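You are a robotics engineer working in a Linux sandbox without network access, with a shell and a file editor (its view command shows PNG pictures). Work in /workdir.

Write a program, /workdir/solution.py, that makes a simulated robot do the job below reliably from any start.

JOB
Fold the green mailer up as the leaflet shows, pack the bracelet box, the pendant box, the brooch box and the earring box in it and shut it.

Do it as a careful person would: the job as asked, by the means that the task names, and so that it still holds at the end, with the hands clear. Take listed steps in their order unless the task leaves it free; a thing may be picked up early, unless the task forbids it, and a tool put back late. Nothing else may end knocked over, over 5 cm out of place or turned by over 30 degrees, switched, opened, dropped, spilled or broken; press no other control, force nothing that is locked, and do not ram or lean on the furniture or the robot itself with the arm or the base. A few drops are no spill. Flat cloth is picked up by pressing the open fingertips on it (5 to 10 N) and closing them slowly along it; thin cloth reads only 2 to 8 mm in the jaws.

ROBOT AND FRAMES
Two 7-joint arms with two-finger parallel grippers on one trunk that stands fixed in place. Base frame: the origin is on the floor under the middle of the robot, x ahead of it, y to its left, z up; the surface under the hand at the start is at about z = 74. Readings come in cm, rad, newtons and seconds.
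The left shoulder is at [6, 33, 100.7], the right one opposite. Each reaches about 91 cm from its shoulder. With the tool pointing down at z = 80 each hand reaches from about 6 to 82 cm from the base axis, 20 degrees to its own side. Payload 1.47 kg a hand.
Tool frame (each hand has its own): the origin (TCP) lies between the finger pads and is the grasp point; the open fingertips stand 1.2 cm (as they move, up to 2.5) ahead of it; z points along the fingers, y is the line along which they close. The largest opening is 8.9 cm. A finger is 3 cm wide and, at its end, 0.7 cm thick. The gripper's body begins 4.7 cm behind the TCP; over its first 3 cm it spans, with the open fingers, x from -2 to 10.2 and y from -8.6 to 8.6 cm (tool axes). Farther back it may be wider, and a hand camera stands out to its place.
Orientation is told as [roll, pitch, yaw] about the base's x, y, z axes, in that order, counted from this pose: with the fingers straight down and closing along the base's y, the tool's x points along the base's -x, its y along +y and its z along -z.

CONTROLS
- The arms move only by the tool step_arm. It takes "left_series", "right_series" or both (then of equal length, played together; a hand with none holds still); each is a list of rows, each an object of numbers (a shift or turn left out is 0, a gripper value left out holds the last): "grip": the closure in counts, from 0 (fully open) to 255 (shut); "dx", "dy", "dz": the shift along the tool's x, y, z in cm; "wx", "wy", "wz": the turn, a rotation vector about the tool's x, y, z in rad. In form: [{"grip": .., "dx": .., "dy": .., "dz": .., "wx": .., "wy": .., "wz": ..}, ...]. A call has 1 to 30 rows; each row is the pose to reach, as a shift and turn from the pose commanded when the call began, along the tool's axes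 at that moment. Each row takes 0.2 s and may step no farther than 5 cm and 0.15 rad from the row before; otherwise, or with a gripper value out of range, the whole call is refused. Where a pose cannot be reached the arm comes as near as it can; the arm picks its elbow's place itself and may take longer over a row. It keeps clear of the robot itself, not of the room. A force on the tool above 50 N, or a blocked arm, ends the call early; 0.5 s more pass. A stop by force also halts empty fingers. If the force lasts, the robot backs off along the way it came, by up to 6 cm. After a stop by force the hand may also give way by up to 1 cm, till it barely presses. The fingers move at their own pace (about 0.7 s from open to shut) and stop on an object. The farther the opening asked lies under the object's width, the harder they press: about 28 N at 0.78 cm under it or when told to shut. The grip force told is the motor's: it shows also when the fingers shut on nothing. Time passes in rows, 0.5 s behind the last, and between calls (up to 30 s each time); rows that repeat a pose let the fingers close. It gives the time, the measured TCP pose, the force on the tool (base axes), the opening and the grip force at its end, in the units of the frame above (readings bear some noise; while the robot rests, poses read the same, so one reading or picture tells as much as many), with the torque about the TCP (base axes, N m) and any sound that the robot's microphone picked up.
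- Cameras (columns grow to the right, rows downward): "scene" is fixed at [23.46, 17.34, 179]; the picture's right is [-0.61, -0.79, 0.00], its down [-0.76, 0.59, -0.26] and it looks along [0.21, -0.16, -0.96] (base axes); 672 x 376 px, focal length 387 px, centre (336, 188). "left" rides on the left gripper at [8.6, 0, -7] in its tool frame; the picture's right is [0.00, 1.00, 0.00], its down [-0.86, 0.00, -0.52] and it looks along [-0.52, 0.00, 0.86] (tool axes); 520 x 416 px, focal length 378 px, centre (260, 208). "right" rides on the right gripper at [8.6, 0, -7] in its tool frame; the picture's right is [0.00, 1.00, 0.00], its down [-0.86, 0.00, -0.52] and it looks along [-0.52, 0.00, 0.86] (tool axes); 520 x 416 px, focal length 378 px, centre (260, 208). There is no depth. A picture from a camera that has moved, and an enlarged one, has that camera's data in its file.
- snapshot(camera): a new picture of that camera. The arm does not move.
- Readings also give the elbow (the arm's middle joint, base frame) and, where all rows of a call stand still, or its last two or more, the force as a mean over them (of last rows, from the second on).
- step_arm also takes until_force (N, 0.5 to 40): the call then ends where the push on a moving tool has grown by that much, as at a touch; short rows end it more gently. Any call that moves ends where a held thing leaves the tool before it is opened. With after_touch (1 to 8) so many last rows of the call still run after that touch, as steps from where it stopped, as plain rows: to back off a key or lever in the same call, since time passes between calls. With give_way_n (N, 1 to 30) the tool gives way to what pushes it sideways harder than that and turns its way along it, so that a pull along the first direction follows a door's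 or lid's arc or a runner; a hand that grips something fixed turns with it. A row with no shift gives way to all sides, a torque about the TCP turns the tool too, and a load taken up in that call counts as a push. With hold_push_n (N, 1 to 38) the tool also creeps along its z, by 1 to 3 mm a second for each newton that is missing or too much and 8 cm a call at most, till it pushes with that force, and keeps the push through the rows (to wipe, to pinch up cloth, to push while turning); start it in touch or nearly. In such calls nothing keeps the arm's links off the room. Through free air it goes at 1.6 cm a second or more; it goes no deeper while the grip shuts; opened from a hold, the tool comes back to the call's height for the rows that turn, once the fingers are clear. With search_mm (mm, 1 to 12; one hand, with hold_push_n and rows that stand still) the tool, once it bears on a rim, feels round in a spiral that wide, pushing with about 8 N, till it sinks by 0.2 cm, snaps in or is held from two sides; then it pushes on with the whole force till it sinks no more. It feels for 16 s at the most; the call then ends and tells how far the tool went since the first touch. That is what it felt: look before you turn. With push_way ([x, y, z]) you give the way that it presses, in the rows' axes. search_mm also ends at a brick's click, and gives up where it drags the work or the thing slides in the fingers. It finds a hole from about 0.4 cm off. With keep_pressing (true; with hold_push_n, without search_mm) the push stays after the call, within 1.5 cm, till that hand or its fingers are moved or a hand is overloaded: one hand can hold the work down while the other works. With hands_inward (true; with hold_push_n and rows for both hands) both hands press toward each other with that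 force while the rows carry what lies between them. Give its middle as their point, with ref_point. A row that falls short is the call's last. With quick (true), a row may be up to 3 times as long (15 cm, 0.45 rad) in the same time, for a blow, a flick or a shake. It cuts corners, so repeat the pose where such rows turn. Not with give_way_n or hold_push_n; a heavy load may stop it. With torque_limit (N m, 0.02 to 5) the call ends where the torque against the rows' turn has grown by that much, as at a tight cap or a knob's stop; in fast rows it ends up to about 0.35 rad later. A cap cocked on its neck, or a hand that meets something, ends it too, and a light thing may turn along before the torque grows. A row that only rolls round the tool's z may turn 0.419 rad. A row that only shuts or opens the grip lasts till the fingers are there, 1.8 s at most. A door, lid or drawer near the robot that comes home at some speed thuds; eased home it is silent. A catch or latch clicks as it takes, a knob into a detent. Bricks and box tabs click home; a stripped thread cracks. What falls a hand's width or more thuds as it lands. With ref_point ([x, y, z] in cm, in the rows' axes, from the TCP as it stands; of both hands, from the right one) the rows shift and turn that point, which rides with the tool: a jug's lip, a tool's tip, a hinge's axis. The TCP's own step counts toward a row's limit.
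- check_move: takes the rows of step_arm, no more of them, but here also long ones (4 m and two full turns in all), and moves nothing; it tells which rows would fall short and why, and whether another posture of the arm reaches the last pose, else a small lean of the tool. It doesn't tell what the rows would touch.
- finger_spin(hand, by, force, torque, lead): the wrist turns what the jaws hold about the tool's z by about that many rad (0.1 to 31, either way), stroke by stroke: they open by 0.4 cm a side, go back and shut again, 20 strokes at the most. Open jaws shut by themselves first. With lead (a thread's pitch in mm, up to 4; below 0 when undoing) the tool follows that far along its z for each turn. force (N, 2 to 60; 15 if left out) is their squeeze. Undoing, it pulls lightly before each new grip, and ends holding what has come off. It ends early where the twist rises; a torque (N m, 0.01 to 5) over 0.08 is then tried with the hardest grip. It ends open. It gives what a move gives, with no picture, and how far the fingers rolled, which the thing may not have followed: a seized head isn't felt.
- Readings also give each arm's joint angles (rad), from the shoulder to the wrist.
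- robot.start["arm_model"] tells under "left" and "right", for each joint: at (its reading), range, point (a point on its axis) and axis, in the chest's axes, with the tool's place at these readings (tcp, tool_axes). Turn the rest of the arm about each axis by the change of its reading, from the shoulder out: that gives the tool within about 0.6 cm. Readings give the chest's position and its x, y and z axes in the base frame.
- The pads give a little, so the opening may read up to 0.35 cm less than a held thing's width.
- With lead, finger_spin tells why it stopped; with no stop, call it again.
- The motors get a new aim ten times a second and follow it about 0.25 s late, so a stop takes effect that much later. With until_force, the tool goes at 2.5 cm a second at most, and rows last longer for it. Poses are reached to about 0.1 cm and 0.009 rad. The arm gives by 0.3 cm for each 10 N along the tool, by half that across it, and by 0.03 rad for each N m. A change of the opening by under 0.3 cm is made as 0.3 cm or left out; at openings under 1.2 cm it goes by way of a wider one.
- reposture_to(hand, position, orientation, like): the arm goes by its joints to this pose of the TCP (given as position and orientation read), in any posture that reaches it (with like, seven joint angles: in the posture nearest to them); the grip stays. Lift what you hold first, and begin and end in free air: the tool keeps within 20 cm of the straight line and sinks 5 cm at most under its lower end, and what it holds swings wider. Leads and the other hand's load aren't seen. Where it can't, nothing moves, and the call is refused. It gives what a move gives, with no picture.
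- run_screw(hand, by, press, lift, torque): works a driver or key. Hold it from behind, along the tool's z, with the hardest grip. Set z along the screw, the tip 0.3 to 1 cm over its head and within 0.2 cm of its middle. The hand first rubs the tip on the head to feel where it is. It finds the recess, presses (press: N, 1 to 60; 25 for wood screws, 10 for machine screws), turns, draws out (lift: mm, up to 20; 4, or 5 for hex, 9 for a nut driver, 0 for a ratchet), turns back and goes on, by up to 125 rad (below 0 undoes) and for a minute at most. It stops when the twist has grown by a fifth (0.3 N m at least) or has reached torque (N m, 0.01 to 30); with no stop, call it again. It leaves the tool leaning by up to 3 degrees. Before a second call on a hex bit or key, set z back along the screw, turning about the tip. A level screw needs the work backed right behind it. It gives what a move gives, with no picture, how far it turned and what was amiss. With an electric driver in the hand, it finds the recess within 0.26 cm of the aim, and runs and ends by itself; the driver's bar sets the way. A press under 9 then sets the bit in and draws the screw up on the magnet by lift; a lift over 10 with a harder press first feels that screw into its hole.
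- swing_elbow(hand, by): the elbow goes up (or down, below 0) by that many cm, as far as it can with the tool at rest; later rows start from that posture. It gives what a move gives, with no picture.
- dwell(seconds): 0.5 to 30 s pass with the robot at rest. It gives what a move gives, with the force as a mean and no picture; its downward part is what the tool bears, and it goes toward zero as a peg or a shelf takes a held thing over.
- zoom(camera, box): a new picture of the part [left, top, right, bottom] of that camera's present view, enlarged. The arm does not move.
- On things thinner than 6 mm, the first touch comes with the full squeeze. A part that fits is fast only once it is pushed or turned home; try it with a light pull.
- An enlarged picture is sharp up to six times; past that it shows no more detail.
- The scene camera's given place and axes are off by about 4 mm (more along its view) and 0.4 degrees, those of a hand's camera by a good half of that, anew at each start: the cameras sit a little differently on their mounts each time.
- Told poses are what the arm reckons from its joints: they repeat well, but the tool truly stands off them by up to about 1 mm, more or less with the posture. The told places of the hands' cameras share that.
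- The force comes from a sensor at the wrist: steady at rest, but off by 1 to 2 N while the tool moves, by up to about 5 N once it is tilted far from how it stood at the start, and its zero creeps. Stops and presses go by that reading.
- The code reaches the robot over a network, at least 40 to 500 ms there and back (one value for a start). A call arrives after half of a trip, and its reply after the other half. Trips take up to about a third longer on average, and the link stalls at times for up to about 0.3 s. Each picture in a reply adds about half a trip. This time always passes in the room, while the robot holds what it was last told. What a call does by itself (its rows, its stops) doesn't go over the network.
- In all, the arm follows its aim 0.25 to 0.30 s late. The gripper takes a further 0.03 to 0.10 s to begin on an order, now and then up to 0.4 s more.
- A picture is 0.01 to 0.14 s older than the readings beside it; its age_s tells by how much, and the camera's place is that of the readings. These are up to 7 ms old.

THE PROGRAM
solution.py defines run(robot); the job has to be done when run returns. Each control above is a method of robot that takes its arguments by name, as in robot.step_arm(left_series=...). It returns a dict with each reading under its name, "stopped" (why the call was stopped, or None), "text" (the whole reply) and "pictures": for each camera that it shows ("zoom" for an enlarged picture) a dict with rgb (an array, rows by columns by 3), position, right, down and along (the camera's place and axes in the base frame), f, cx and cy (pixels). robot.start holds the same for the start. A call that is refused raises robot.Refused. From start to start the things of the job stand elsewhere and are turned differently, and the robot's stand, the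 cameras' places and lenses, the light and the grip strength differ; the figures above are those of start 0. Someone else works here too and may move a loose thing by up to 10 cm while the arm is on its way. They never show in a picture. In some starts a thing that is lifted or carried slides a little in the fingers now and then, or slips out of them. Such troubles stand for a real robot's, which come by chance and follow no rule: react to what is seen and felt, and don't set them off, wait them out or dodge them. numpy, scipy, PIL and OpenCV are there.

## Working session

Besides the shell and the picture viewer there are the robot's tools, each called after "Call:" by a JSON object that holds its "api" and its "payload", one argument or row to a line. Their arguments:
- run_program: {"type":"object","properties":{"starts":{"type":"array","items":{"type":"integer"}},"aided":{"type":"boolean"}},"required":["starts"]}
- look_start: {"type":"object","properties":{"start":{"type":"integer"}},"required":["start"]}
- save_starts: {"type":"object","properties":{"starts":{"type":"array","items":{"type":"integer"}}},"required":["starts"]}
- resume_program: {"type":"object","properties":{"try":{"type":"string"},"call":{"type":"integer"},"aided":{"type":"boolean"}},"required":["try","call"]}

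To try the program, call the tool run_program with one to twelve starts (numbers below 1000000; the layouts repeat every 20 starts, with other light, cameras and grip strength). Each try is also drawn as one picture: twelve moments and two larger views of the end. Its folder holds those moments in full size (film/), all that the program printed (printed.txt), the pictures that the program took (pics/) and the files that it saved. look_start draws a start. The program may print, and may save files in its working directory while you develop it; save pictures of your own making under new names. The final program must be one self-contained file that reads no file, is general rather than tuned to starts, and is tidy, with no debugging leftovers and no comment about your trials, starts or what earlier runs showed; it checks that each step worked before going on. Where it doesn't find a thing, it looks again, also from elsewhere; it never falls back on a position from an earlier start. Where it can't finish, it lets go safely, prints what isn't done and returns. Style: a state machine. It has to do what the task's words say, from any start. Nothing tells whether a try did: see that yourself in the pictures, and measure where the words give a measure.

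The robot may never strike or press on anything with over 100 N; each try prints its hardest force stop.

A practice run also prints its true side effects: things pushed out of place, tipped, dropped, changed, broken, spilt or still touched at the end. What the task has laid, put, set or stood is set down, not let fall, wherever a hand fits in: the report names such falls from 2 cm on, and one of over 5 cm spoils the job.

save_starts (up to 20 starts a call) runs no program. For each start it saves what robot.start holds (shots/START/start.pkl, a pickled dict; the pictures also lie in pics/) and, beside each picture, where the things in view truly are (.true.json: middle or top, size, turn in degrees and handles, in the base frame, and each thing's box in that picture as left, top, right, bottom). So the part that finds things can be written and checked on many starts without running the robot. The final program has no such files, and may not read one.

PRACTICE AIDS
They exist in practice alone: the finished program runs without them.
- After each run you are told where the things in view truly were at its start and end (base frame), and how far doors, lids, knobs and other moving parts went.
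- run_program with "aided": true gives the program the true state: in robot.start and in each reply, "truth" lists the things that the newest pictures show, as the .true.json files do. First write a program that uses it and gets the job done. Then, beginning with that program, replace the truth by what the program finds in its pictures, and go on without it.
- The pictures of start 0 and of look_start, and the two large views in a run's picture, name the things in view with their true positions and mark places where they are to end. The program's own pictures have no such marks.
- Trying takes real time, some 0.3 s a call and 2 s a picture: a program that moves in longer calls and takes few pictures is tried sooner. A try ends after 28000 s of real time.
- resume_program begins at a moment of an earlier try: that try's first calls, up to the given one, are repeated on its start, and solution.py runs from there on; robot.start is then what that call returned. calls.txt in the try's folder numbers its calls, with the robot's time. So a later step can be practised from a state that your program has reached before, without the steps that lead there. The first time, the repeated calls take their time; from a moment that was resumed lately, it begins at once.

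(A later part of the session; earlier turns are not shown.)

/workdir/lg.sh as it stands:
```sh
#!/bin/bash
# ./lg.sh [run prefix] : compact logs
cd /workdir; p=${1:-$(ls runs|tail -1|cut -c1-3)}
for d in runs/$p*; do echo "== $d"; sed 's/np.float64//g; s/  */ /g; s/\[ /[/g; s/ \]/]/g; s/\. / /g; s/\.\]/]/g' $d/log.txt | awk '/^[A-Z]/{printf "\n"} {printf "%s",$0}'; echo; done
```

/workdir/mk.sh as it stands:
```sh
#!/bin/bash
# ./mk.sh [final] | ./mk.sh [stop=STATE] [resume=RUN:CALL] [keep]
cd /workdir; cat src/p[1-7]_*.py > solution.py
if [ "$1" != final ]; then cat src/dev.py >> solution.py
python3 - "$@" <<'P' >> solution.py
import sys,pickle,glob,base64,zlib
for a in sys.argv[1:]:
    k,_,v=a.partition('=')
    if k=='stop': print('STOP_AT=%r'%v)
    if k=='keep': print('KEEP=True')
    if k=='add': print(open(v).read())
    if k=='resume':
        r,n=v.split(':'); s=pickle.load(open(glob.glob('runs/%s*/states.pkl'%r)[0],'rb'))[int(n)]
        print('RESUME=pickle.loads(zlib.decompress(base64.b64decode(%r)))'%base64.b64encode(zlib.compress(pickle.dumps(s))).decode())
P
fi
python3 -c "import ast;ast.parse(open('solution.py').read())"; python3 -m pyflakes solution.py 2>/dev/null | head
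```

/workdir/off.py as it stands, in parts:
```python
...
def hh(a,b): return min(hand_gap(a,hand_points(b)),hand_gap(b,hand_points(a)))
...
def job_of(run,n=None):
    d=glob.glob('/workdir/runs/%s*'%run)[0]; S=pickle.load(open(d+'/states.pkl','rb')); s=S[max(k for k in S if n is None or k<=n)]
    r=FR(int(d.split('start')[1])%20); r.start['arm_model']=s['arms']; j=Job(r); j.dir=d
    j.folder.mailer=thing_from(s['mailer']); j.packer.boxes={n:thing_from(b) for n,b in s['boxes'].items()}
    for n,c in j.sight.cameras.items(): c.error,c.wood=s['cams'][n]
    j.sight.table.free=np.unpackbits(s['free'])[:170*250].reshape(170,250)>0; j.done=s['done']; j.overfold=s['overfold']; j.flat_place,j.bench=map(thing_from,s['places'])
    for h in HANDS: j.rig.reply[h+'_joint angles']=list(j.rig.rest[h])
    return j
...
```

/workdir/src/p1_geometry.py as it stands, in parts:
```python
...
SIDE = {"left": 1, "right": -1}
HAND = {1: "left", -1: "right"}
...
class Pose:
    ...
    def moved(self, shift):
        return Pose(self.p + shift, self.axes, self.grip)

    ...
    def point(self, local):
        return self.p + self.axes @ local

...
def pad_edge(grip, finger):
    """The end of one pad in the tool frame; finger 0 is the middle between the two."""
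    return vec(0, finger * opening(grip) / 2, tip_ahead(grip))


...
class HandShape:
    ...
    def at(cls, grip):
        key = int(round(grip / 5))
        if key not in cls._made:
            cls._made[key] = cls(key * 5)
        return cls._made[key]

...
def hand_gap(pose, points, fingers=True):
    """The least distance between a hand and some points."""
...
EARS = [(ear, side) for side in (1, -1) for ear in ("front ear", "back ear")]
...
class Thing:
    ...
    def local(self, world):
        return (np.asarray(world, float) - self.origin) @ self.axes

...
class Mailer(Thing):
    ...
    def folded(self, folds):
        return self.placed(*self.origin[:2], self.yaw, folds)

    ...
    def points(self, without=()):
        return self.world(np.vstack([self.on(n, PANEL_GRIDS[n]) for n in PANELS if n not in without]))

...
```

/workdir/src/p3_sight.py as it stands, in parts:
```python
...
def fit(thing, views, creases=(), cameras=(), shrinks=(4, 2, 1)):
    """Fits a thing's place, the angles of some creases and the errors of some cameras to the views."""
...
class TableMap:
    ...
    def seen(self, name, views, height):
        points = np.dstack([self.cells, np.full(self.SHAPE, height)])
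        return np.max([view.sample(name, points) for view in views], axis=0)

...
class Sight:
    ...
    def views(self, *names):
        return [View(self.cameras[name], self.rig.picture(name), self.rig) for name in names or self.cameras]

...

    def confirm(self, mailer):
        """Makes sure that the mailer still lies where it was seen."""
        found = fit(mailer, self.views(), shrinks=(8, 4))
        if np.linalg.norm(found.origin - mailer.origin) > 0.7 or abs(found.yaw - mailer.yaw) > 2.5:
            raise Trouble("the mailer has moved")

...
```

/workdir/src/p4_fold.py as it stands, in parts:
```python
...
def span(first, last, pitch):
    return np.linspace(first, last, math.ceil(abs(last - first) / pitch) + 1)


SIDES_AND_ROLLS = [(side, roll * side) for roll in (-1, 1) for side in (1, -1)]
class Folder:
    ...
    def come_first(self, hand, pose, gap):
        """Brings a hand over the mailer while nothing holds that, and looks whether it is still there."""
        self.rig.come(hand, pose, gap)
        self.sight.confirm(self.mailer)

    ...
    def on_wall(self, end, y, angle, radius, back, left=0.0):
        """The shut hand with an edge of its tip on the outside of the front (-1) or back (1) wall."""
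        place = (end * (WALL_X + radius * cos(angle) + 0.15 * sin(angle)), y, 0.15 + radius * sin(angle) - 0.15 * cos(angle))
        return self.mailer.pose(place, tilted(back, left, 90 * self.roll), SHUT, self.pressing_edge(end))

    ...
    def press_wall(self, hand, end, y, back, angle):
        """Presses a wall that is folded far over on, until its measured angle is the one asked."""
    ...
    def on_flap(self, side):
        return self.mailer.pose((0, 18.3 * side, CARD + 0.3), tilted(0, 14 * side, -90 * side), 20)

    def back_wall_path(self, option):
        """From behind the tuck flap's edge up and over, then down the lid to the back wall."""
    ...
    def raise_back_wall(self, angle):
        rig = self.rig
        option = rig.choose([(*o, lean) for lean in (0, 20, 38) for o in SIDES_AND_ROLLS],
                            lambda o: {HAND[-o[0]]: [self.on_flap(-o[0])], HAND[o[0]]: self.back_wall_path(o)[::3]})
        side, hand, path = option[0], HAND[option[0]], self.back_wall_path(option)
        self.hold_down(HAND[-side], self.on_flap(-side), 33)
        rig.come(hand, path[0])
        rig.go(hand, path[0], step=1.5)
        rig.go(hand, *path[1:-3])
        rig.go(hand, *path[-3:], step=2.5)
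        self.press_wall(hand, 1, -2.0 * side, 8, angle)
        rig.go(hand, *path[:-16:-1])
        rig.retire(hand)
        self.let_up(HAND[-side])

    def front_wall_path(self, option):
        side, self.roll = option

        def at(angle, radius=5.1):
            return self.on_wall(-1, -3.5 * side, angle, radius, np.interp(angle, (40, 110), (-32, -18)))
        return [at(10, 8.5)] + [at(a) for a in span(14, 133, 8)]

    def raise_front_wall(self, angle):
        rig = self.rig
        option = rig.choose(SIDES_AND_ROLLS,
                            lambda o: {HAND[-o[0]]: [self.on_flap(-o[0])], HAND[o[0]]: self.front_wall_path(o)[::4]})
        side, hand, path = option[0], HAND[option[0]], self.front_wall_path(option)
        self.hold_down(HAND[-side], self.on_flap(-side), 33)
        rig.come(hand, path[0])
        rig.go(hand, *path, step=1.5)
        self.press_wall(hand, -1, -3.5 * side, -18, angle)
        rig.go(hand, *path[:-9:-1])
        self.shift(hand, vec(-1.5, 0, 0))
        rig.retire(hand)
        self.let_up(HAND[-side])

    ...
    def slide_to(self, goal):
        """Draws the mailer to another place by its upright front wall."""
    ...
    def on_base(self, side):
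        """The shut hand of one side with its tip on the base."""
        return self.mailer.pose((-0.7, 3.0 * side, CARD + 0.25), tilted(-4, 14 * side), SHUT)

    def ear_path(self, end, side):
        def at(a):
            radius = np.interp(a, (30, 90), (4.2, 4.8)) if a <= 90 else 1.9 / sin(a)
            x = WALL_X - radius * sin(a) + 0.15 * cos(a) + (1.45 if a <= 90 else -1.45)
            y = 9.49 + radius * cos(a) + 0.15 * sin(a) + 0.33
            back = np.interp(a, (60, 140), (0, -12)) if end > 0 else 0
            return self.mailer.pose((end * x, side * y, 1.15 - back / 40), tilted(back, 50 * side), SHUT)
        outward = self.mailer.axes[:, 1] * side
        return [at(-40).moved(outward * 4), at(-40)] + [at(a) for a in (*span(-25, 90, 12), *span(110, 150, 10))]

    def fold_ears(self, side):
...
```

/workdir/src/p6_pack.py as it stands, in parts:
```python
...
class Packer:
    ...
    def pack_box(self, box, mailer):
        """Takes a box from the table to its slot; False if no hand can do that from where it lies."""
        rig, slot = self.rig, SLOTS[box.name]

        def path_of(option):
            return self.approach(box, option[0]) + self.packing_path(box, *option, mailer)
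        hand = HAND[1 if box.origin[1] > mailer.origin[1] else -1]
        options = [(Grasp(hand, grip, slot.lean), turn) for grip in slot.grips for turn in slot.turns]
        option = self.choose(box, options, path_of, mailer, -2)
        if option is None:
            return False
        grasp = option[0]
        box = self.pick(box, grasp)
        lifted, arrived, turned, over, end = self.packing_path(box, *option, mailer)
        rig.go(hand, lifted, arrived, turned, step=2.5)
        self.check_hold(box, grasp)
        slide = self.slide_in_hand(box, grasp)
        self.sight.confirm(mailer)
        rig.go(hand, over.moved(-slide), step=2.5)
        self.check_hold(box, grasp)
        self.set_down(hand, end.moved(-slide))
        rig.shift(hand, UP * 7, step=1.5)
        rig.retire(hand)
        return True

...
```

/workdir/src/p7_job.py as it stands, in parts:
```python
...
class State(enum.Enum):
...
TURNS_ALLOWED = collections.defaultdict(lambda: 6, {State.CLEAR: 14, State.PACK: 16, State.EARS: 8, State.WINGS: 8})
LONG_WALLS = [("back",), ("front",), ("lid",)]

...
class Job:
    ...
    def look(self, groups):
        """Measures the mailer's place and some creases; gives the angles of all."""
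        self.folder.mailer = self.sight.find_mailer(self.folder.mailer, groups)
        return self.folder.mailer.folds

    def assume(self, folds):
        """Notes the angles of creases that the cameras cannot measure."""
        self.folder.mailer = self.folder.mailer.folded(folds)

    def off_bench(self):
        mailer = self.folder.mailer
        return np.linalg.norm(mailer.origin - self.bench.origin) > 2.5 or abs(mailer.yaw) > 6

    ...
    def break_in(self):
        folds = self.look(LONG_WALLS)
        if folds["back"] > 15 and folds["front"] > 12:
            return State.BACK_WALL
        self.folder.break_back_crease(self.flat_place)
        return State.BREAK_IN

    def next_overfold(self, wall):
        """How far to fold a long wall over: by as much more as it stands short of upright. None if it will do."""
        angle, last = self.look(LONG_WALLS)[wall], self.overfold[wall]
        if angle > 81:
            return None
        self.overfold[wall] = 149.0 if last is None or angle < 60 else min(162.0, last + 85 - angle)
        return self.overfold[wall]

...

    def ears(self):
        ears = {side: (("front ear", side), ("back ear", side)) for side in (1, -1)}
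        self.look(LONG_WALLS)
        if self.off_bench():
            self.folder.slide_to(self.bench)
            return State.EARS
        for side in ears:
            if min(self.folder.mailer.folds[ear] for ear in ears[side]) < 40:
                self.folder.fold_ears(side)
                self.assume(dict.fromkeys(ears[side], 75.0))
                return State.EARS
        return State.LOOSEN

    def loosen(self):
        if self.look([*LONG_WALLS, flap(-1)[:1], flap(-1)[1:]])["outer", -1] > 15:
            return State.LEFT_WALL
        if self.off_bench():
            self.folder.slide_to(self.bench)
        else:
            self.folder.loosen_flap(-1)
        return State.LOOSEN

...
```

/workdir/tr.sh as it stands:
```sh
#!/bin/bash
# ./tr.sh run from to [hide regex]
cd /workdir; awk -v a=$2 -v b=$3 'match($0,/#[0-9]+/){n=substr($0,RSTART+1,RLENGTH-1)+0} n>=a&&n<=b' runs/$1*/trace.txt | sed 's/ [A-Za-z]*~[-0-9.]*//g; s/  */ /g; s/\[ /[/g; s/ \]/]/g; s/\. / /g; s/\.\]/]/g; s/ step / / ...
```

```bash
cd /workdir && python3 - <<'E'
def sub(f,*pairs):
    s=open(f).read()
    for a,b in pairs:
        assert a in s,a
        s=s.replace(a,b)
    open(f,'w').write(s)
open('sub.py','w').write('''def sub(f,*pairs):
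    import glob
    f=glob.glob('/workdir/src/%s*.py'%f)[0]; s=open(f).read()
    for a,b in pairs:
        assert a in s,a
        s=s.replace(a,b)
    open(f,'w').write(s)
def between(f,a,b,new):
    import glob
    f=glob.glob('/workdir/src/%s*.py'%f)[0]; s=open(f).read(); i=s.index(a); k=s.index(b,i+1) if b else len(s)
    open(f,'w').write(s[:i]+new+s[k:])
''')
exec(open('sub.py').read())
sub('p3',('''    def confirm(self, mailer):
        """Makes sure that the mailer still lies where it was seen."""
        found = fit(mailer, self.views(), shrinks=(8, 4))''','''    def confirm(self, mailer, busy):
        """Makes sure, while one hand is busy, that the mailer still lies where it was seen."""
        found = fit(mailer, self.views("scene", HAND[-SIDE[busy]]), shrinks=(8, 4))'''))
sub('p4',('self.sight.confirm(self.mailer)','self.sight.confirm(self.mailer, hand)'),('(0, 18.3 * side','(0, 17.4 * side'),('self.on_flap(-side), 33)','self.on_flap(-side), 36)'),
 ('''    def front_wall_path(self, option):
        side, self.roll = option
''','''    def near_holder(self, side):
        """Where the front wall is pushed: as near the holding hand as the camera allows, lest the mailer spin."""
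        return -side * (6.8 if self.roll == -side else 3.5)

    def front_wall_path(self, option):
        side, self.roll = option
'''),('self.on_wall(-1, -3.5 * side, angle','self.on_wall(-1, self.near_holder(side), angle'),('self.press_wall(hand, -1, -3.5 * side','self.press_wall(hand, -1, self.near_holder(side)'),
 ('[at(-40).moved(outward * 4), at(-40)] + [at(a) for a in (*span(-25, 90, 12)','[at(-65).moved(outward * 5), at(-65)] + [at(a) for a in (*span(-48, 90, 14)'))
sub('p6',('self.sight.confirm(mailer)','self.sight.confirm(mailer, hand)'))
sub('p7',('LONG_WALLS = [("back",), ("front",), ("lid",)]','LONG_WALLS = [("back",), ("front",)]'),
 ('''    def assume(self''','''    def look_at_walls(self):
        """Ears that are folded in do not show against the card, so each is taken for that until it is seen."""
        self.assume(dict.fromkeys(EARS, 75.0))
        return self.look(LONG_WALLS + [(ear,) for ear in EARS])

    def assume(self'''),
 ('''        folds = self.look(LONG_WALLS)
        if folds["back"] > 15''','''        folds = self.look(LONG_WALLS)
        if folds["back"] > 15'''),
 ('self.look(LONG_WALLS)[wall]','self.look_at_walls()[wall]'),('if angle > 81:','if angle > 79.5:'),('149.0 if last is None or angle < 60 else min(162.0, last + 85 - angle)','150.5 if last is None or angle < 60 else min(162.0, last + (83 - angle) / 2)'))
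between('p7','    def ears(self):','    def loosen','''    def ears(self):
        folds = self.look_at_walls()
        if self.off_bench():
            self.folder.slide_to(self.bench)
            return State.EARS
        for side in (1, -1):
            if ("ears", side) not in self.done or min(folds["front ear", side], folds["back ear", side]) < 15:
                self.folder.fold_ears(side)
                self.done.add(("ears", side))
                return State.EARS
        self.assume(dict.fromkeys(EARS, 75.0))
        return State.LOOSEN

''')
E
cat > t14.py <<'E'
exec(open('/workdir/off.py').read())
j=job_of('062',102); f=j.folder; m=f.mailer
for o in SIDES_AND_ROLLS:
    h=f.on_flap(-o[0]); print(o,'%.1f %.1f'%(min(hh(h,p) for p in f.front_wall_path(o)),min(hh(h,p) for p in f.back_wall_path((*o,0)))))
f.mailer=m.folded({'front':85,'back':85,('back ear',1):-35})
for e in (-1,1):
    P=f.ear_path(e,1); print(len(P),[round(hand_gap(p,f.mailer.points(without=['base',('outer',1),('top',1),('inner',1)])),1) for p in P[:5]],min(hh(f.on_base(-1),p) for p in P), f.mailer.local(P[12].point(pad_edge(255,0))))
E
python3 t14.py; ./mk.sh keep resume=062:102; sed -n '100,104p' runs/062*/calls.txt | cut -c1-100
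```

```text
(1, -1) 3.9 4.0
(-1, 1) 3.9 4.0
(1, 1) 2.7 2.2
(-1, -1) 2.7 2.2
18 [np.float64(3.8), np.float64(3.3), np.float64(2.7), np.float64(2.0), np.float64(1.2)] 4.0 [-2.3   9.97  1.15]
18 [np.float64(2.3), np.float64(0.4), np.float64(-0.1), np.float64(-0.2), np.float64(-0.2)] 4.0 [2.3  9.97 1.26]
100 172.5 s snapshot
101 172.7 s snapshot
102 172.8 s snapshot
103 173.2 s snapshot
104 173.3 s snapshot
```

Call:
{"api": "resume_program", "payload": {
  "try": "runs/062_start13",
  "call": 102,
  "aided": true
}}

```text
start 13: the program ran to its end; ended at 1192 s after 509 calls; force stops 0; side effects: none; picture: runs/063_start13/film.png
truly, at the start (base frame, cm): green mailer middle [43.3, -3.0, 74.1], turned -85.0 degrees; bracelet box middle [55.6, 29.5, 74.8], turned 41.0 degrees; green mailer inside top [43.7, -3.0, 74.3], turned -85.0 degrees; pendant box middle [77.2, -25.9, 74.8], turned 49.0 degrees; brooch box middle [50.8, -37.5, 74.8], turned -171.0 degrees; earring box middle [34.5, 28.8, 74.8], turned -2.0 degrees; green mailer left inner wall middle [41.5, 16.2, 74.1], turned to 0.0 degrees (shut 90.0, open 0.0); green mailer left wall top middle [41.8, 13.0, 74.1], turned to 0.0 degrees (shut 90.0, open 0.0); green mailer right wall top middle [44.8, -19.0, 74.1], turned to 0.0 degrees (shut 90.0, open 0.0); green mailer right outer wall middle [44.5, -15.7, 74.1], turned to -0.0 degrees (shut 90.0, open 0.0); green mailer right inner wall middle [45.1, -22.2, 74.1], turned to 0.0 degrees (shut 90.0, open 0.0); green mailer left back ear middle [50.6, 9.7, 74.1], turned to 0.0 degrees (shut 90.0, open 0.0); green mailer right front ear middle [36.0, -15.7, 74.1], turned to -0.0 degrees (shut 90.0, open 0.0); green mailer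 left outer wall middle [42.1, 9.7, 74.1], turned to -0.0 degrees (shut 90.0, open 0.0); green mailer right back ear middle [52.9, -14.1, 74.1], turned to 0.0 degrees (shut 90.0, open 0.0); green mailer left lid wing middle [59.3, 9.4, 74.1], turned to 0.0 degrees (shut 90.0, open 0.0)
truly, at the end (base frame, cm): green mailer middle [44.1, 0.0, 74.1], turned -90.0 degrees; bracelet box middle [55.3, 34.4, 74.8], turned 41.0 degrees; green mailer inside top [44.5, 0.0, 74.3], turned -90.0 degrees; pendant box middle [46.5, -0.2, 75.1], turned 89.0 degrees; brooch box middle [50.8, -37.5, 74.8], turned -171.0 degrees; earring box middle [40.1, 31.7, 74.8], turned -2.0 degrees; green mailer right lid wing middle [49.6, -10.9, 85.6], turned to 0.6 degrees (shut 90.0, open 0.0); green mailer left lid wing middle [49.6, 10.8, 85.6], turned to -0.7 degrees (shut 90.0, open 0.0); green mailer right wall top middle [44.1, -9.6, 80.1], turned to 88.1 degrees (shut 90.0, open 0.0); green mailer left wall top middle [44.1, 9.5, 80.1], turned to 84.2 degrees (shut 90.0, open 0.0); green mailer tuck flap middle [49.4, 0.0, 93.6], turned to 1.1 degrees (shut 90.0, open 0.0); green mailer right outer wall middle [44.1, -9.9, 77.1], turned to 89.5 degrees (shut 90.0, open 0.0); green mailer left outer wall middle [44.1, 9.8, 77.1], turned to 89.6 degrees (shut 90.0, open 0.0); green mailer left front ear middle [40.9, 9.5, 76.9], turned to 89.5 degrees (shut 90.0, open 0.0); green mailer left inner wall middle [44.1, 9.1, 77.2], turned to 95.0 degrees (shut 90.0, open 0.0); green mailer right inner wall middle [44.1, -9.2, 77.2], turned to 91.2 degrees (shut 90.0, open 0.0)
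truly, parts that move: green mailer left inner wall turns from 90 (shut) to 0 (open) degrees: 0 at the start, 0 to 109.1 on the way, 95 at the end; green mailer left wall top turns from 90 (shut) to 0 (open) degrees: 0 at the start, -0.4 to 98.7 on the way, 84.2 at the end; green mailer right wall top turns from 90 (shut) to 0 (open) degrees: 0 at the start, -0.5 to 98.5 on the way, 88.1 at the end; green mailer right outer wall turns from 90 (shut) to 0 (open) degrees: -0 at the start, -0 to 90.4 on the way, 89.5 at the end; green mailer right inner wall turns from 90 (shut) to 0 (open) degrees: 0 at the start, 0 to 109.4 on the way, 91.2 at the end; green mailer left back ear turns from 90 (shut) to 0 (open) degrees: 0 at the start, -33.4 to 140.8 on the way, 89.5 at the end; green mailer right front ear turns from 90 (shut) to 0 (open) degrees: -0 at the start, -30.1 to 153.5 on the way, 89.5 at the end; green mailer left outer wall turns from 90 (shut) to 0 (open) degrees: -0 at the start, -0.1 to 90.5 on the way, 89.6 at the end
Trying to pack the boxes: the mailer does not look as it should.
Trying to pack the boxes: the mailer does not look as it should.
Trying to pack the boxes: the mailer does not look as it should.
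Trying to pack the boxes: the mailer does not look as it should.
Trying to pack the boxes: the mailer does not look as it should.
Trying to pack the boxes: the mailer does not look as it should.
Trying to pack the boxes: the mailer does not look as it should.
Trying to pack the boxes: the mailer does not look as it should.
Trying to pack the boxes: the mailer does not look as it should.
Trying to pack the boxes: the mailer does not look as it should.
Trying to pack the boxes: the mailer does not look as it should.
Trying to pack the boxes: the mailer does not look as it should.
Trying to pack the boxes: the mailer does not look as it should.
Trying to pack the boxes: the mailer does not look as it should.
Trying to pack the boxes: the mailer does not look as it should.
Not done: pack the boxes; fold the tuck flap; fold the lid's wings; shut the lid.
```

```bash
cd /workdir && ./lg.sh
```

```text
== runs/063_start13

BACK_WALL #102 t173 seen [44.3 -0.3 0.1] err [0.1 0 0.1] ba 28(29) fr 35(36) Lfe 1(-0) Lbe -0(-1) Rfe 0(-0) Rbe 1(0)
BACK_WALL #130 t222 seen [44.2 -0.3 0] err [0 0 0] ba 87(87) fr 35(36) Lfe 0 Lbe -16(-16) Rfe -0(-0) Rbe -16(-16)
FRONT_WALL #133 t222 seen [44.2 -0.3 0] err [0 0 0] ba 87(87) fr 35(36) Lfe 0 Lbe -16(-16) Rfe -0(-0) Rbe -16(-16)
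FRONT_WALL #159 t270 seen [44.6 -0.2 0.9] err [0 0.1 -0.1] ba 87(87) fr 85(84) Lfe -13(-14) Lbe -16 Rfe -13(-14) Rbe -16(-16)
EARS #162 t270 seen [44.6 -0.2 0.9] err [0 0.1 -0.1] ba 87(87) fr 85(84) Lfe -13(-14) Lbe -16 Rfe -13(-14) Rbe -16(-16)
EARS #185 t322 seen [44.7 -0.2 0.8] err [0 0.1 -0.2] ba 81(81) fr 81(80) Lfe 74(76) Lbe 69(71) Rfe -14(-14) Rbe -17
EARS #208 t373 seen [44.8 -0.3 1.2] err [0 0 0.2] ba 80(80) fr 80(79) Lfe 73(76) Lbe 68 Rfe 75(78) Rbe 72(72)
LOOSEN #211 t373 seen [44.8 -0.2 1.2] err [0 0.1 0.2] ba 80(80) fr 80(79) Ro -0(1) Rt -2(-0) Ri 2(0)
LOOSEN #234 t419 seen [45 -0.1 1.2] err [0.1 0.1 0.2] ba 79(80) fr 79(78) Ro 39(40) Rt 1(1) Ri 3(1)
LEFT_WALL #237 t419 seen [44.9 -0.1 1.3] err [0 0.1 0.3] ba 79(80) fr 79(78) Lo 1(1) Lt 0(-0) Li 1(0) Ro 39(40) #261 heard: click, click
LEFT_WALL #268 t499 seen [44.1 -12.4 0.4] err [0.1 -0.1 -0.6] ba 91(91) fr 91(91) Lo 88 Lt 90 Li 90 Ro 28(29)
RIGHT_WALL #271 t499 seen [44.1 -12.4 0.4] err [0.1 -0.1 -0.6] ba 91(91) fr 91(91) Ro 28(29) Rt 3(1) Ri 1(1) Lo 88 #293 heard: click, click
RIGHT_WALL #300 t564 seen [44.1 -0 -0.2] err [0 0.1 -0.2] ba 90 fr 90(91) Ro 88(90) Rt 90(88) Ri 90 Lo 88(90)
PACK #303 t564 seen [44.1 -0.1 -0.2] err [0 0 -0.2] li 2(1) marks -inf put pendant box True [78 -26] [2.36 -0.11 1.1] -1
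PACK #326 t604 !! Trouble('the mailer does not look as it should') #345
PACK #345 t643 !! Trouble('the mailer does not look as it should') #364
PACK #364 t683 !! Trouble('the mailer does not look as it should') #383
PACK #383 t722 !! Trouble('the mailer does not look as it should') #402
PACK #402 t761 !! Trouble('the mailer does not look as it should') #421
PACK #421 t801 !! Trouble('the mailer does not look as it should') #440
PACK #440 t840 !! Trouble('the mailer does not look as it should') #459
PACK #459 t880 !! Trouble('the mailer does not look as it should') #478
PACK #478 t919 !! Trouble('the mailer does not look as it should') #497
PACK #497 t958 !! Trouble('the mailer does not look as it should') #516
PACK #516 t997 !! Trouble('the mailer does not look as it should') #535
PACK #535 t1036 !! Trouble('the mailer does not look as it should') #554
PACK #554 t1075 !! Trouble('the mailer does not look as it should') #573
PACK #573 t1114 !! Trouble('the mailer does not look as it should') #592
PACK #592 t1152 !! Trouble('the mailer does not look as it should') #611
END #611 t1192 real 1068 cpu 56 fr~90.6 ba~90.6 Lfe~89.5 Lbe~89.5 Lo=89.6 Lt=84.2 Li=95.0 Rfe~89.5 Rbe~89.5 Ro=89.5 Rt=88.1 Ri=91.2
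```

```bash
cd /workdir && ./tr.sh 063 244 263 'li|tu|R..?|L.e' | grep -v -e repo -e marks; ./tr.sh 063 291 294 'li|tu|L..?|R.e'; ./tr.sh 063 306 326 '[a-zA-Z]+' | grep -v -e repo
```

```text
 #245 r 8 [0.3 -9.41 1.63] F [-1.9 0 2.6] w0.32 | [0.26 0.2 0.1] -1 fr=77.9 ba=78.9
 #246 r 1 [0.31 -9.4 1.63] F [-1.5 0.3 2.5] w0.32 | [0.26 0.2 0.2] -1 fr=78.0 ba=78.9
 #247 r 8 [-1.16 -21.31 1.58] F [-1.2 1.6 3.6] w0.32 | [-1.1 -11.68 0.1] -2 fr=78.2 ba=79.2
 MOVED #247 green mailer [45.2, 0.1, 74.2] [44.1, -11.8, 74.1]
 #249 l 9 [0.03 19.34 3.44] F [0.5 0.3 0.1] w8.90 | [0.1 0.1 0.1] -1 fr=78.5 ba=79.0
 #250 l 4 [0.09 19.28 2.46] F [0.5 0.4 0.3] w8.90 | [0.1 0.1 1.9] 0
 #250 r 4 [0.25 -9.46 3.39] F [-0.8 -0.3 -0.4] w0.32 | [0.1 0.1 1.9] 0
 MOVED #250 green mailer [44.1, -11.9, 74.1] [44.1, -11.9, 75.9]
 #251 l 3 [0.04 17.38 2.45] F [0.2 2.9 -0.1] w8.90 | [0.1 -0.2 1.9] 0
 #252 r 4 [0.28 -9.49 1.6] F [-1.2 -1.6 1.3] w0.32 | [0.1 -0.1 0.2] 0 fr=78.5 ba=79.0 Lo=4.7 Lt=2.8 Li=2.4
 MOVED #252 green mailer [44.1, -12.2, 75.9] [44.1, -12.1, 74.2]
 #253 l 20 [-0.6 5.98 9.33] F [0.6 1.6 -0.1] w8.90 | [-0.1 -0.1 0.2] 1 fr=78.5 ba=79.0 Lo=86.7 Lt=4.0 Li=2.7
 #254 r 20 [0.39 -9.44 0.48] F [-6.1 -4.1 19.5] w0.32 hold_=20 | [0 -0.1 0.2] 1 fr=90.6 ba=91.1 Lo=87.0 Lt=3.4 Li=2.6
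 #255 l 21 [-0.25 7.76 5.55] F [1.2 1.2 1.8] w4.06 | [0.1 -0.2 0.1] 1 fr=90.6 ba=91.1 Lo=90.4 Lt=89.4 Li=8.5
 #256 l 7 [-0.24 8.39 1.37] F [-0.2 -2.1 5.7] w2.88 | [0.1 -0.2 0.1] 1 fr=90.6 ba=91.1 Lo=90.3 Lt=98.7 Li=59.8
 #257 l 4 [-0.26 9.4 1.41] F [-0.3 -0.4 5.8] w0.96 | [0.1 -0.1 0.1] 1 fr=90.6 ba=91.1 Lo=90.0 Lt=71.1 Li=109.1
 #258 l 1 [-0.26 9.4 1.4] F [-0.4 -1.3 6] w0.96 | [0.1 -0.1 0.1] 1 fr=90.6 ba=91.1 Lo=90.0 Lt=71.3 Li=108.8
 #259 l 1 [-0.29 9.42 1.43] F [0 0.8 -0.7] w2.72 | [0.1 -0.1 0.1] 1 fr=90.6 ba=91.1 Lo=89.7 Lt=75.1 Li=104.0
 #260 l 7 [-0.3 9.6 6.82] F [0.1 0.7 -0.4] w0.00 | [0.1 -0.1 0.1] 1 fr=90.6 ba=91.1 Lo=89.7 Lt=75.8 Li=103.3
 #261 l 8 [-0.29 9.45 6.49] F [-2.7 6.1 17] w0.00 hold_=18 | [0.1 -0.1 0.1] 1 fr=90.6 ba=91.1 Lo=90.5 Lt=84.0 Li=95.3
 #261 heard: click, click
 #262 l 2 [-0.4 9.79 7.29] F [0.1 0.8 -0.5] w0.00 | [0.1 -0.1 0.1] 1 fr=90.6 ba=91.1 Lo=89.6 Lt=84.0 Li=95.2
 #263 l 6 [-0.56 9.75 25.86] F [0 0.7 -0.5] w8.90 | [0.1 -0.1 0.1] 1 fr=90.8 ba=91.3
 #291 r 1 [-0.31 -9.55 1.22] F [-1.3 0.1 0] w2.72 | [0.1 0 0.1] 0 fr=90.6 ba=90.6 Ro=89.7 Rt=75.9 Ri=103.2
 #292 r 7 [-0.36 -9.65 7.09] F [-1 0.2 0.1] w0.00 | [0.1 0 0.2] 0 fr=90.6 ba=90.6 Ro=89.7 Rt=76.9 Ri=102.3
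 #293 r 8 [-0.32 -9.47 6.36] F [-6.6 -4 17.8] w0.00 hold_=18 | [0.1 0 0.1] 0 fr=90.6 ba=90.6 Ro=90.4 Rt=88.5 Ri=91.7
 #293 heard: click, click
 #294 r 2 [-0.53 -9.84 7.68] F [-1.3 -0.1 0] w0.00 | [0.1 0 0.2] 0 fr=90.6 ba=90.6 Ro=89.5 Rt=88.1 Ri=91.2
 #310 r 6 [17.74 -25.62 14.04] F [-1.1 -0.2 0.3] w8.90 | [-0.04 -0.01 0.1] 0
 #311 r 6 [31.28 -23.73 8.98] F [-0.9 -0.1 -0.2] w8.90 | [-0.04 -0.01 0.1] 0
 box pendant box 1 [77.5 -26.1 50.1] err [0.3 -0.2 1.1]
 #313 r 4 [32.59 -25.28 3.97] F [-0.6 0.1 0.3] w8.58 | [-0.04 -0.01 0.1] 0
 #314 r 5 [33.28 -25.83 1.64] F [-1.7 -0.5 1.7] w8.58 | [-0.04 -0.01 0.1] 0
 #315 r 1 [33.45 -26.02 0.86] F [-1.4 -0.1 0.7] w6.02 | [-0.04 -0.01 0.1] 0
 #316 r 21 [-1.27 -24.35 9.34] F [-1.2 -0.2 0.3] w6.02 | [-0.04 -0.01 0.1] 0
 MOVED #316 pendant box [77.2, -26.0, 74.9] [42.5, -24.3, 83.3]
 #317 r 3 [-1.19 -24.01 9.33] F [-1.2 -0.4 0.2] w6.02 | [-0.04 -0.01 0.1] 0
 slide [0.16 -0 0]
 #321 r 10 [2.63 -0.06 9.29] F [-1.4 -0.5 -0.1] w6.02 | [-0.04 -0.01 0.1] 0
 MOVED #321 pendant box [42.5, -24.1, 83.3] [46.4, -0.1, 83.3]
 #322 r 18 [2.69 -0.12 1.17] F [-1.6 -0.6 0.7] w6.02 | [-0.04 0.09 0.1] 0
 MOVED #322 pendant box [46.4, -0.1, 83.3] [46.5, -0.2, 75.2]
 #323 r 1 [2.63 -0.11 1.3] F [-1.2 -0.2 -0.2] w6.69 | [-0.04 0.09 0.1] 0
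 #324 r 5 [2.65 -0.12 8.29] F [-1.1 -0.5 0.4] w6.69 | [-0.04 0.09 0.1] 0
 #325 r 6 [2.43 -0.1 25.95] F [-1.2 -0.5 -0.1] w8.90 | [-0.04 0.09 0.1] 0
 put pendant box True [78 -26] [2.36 -0.11 1.1] -1
PACK #326 t604
```

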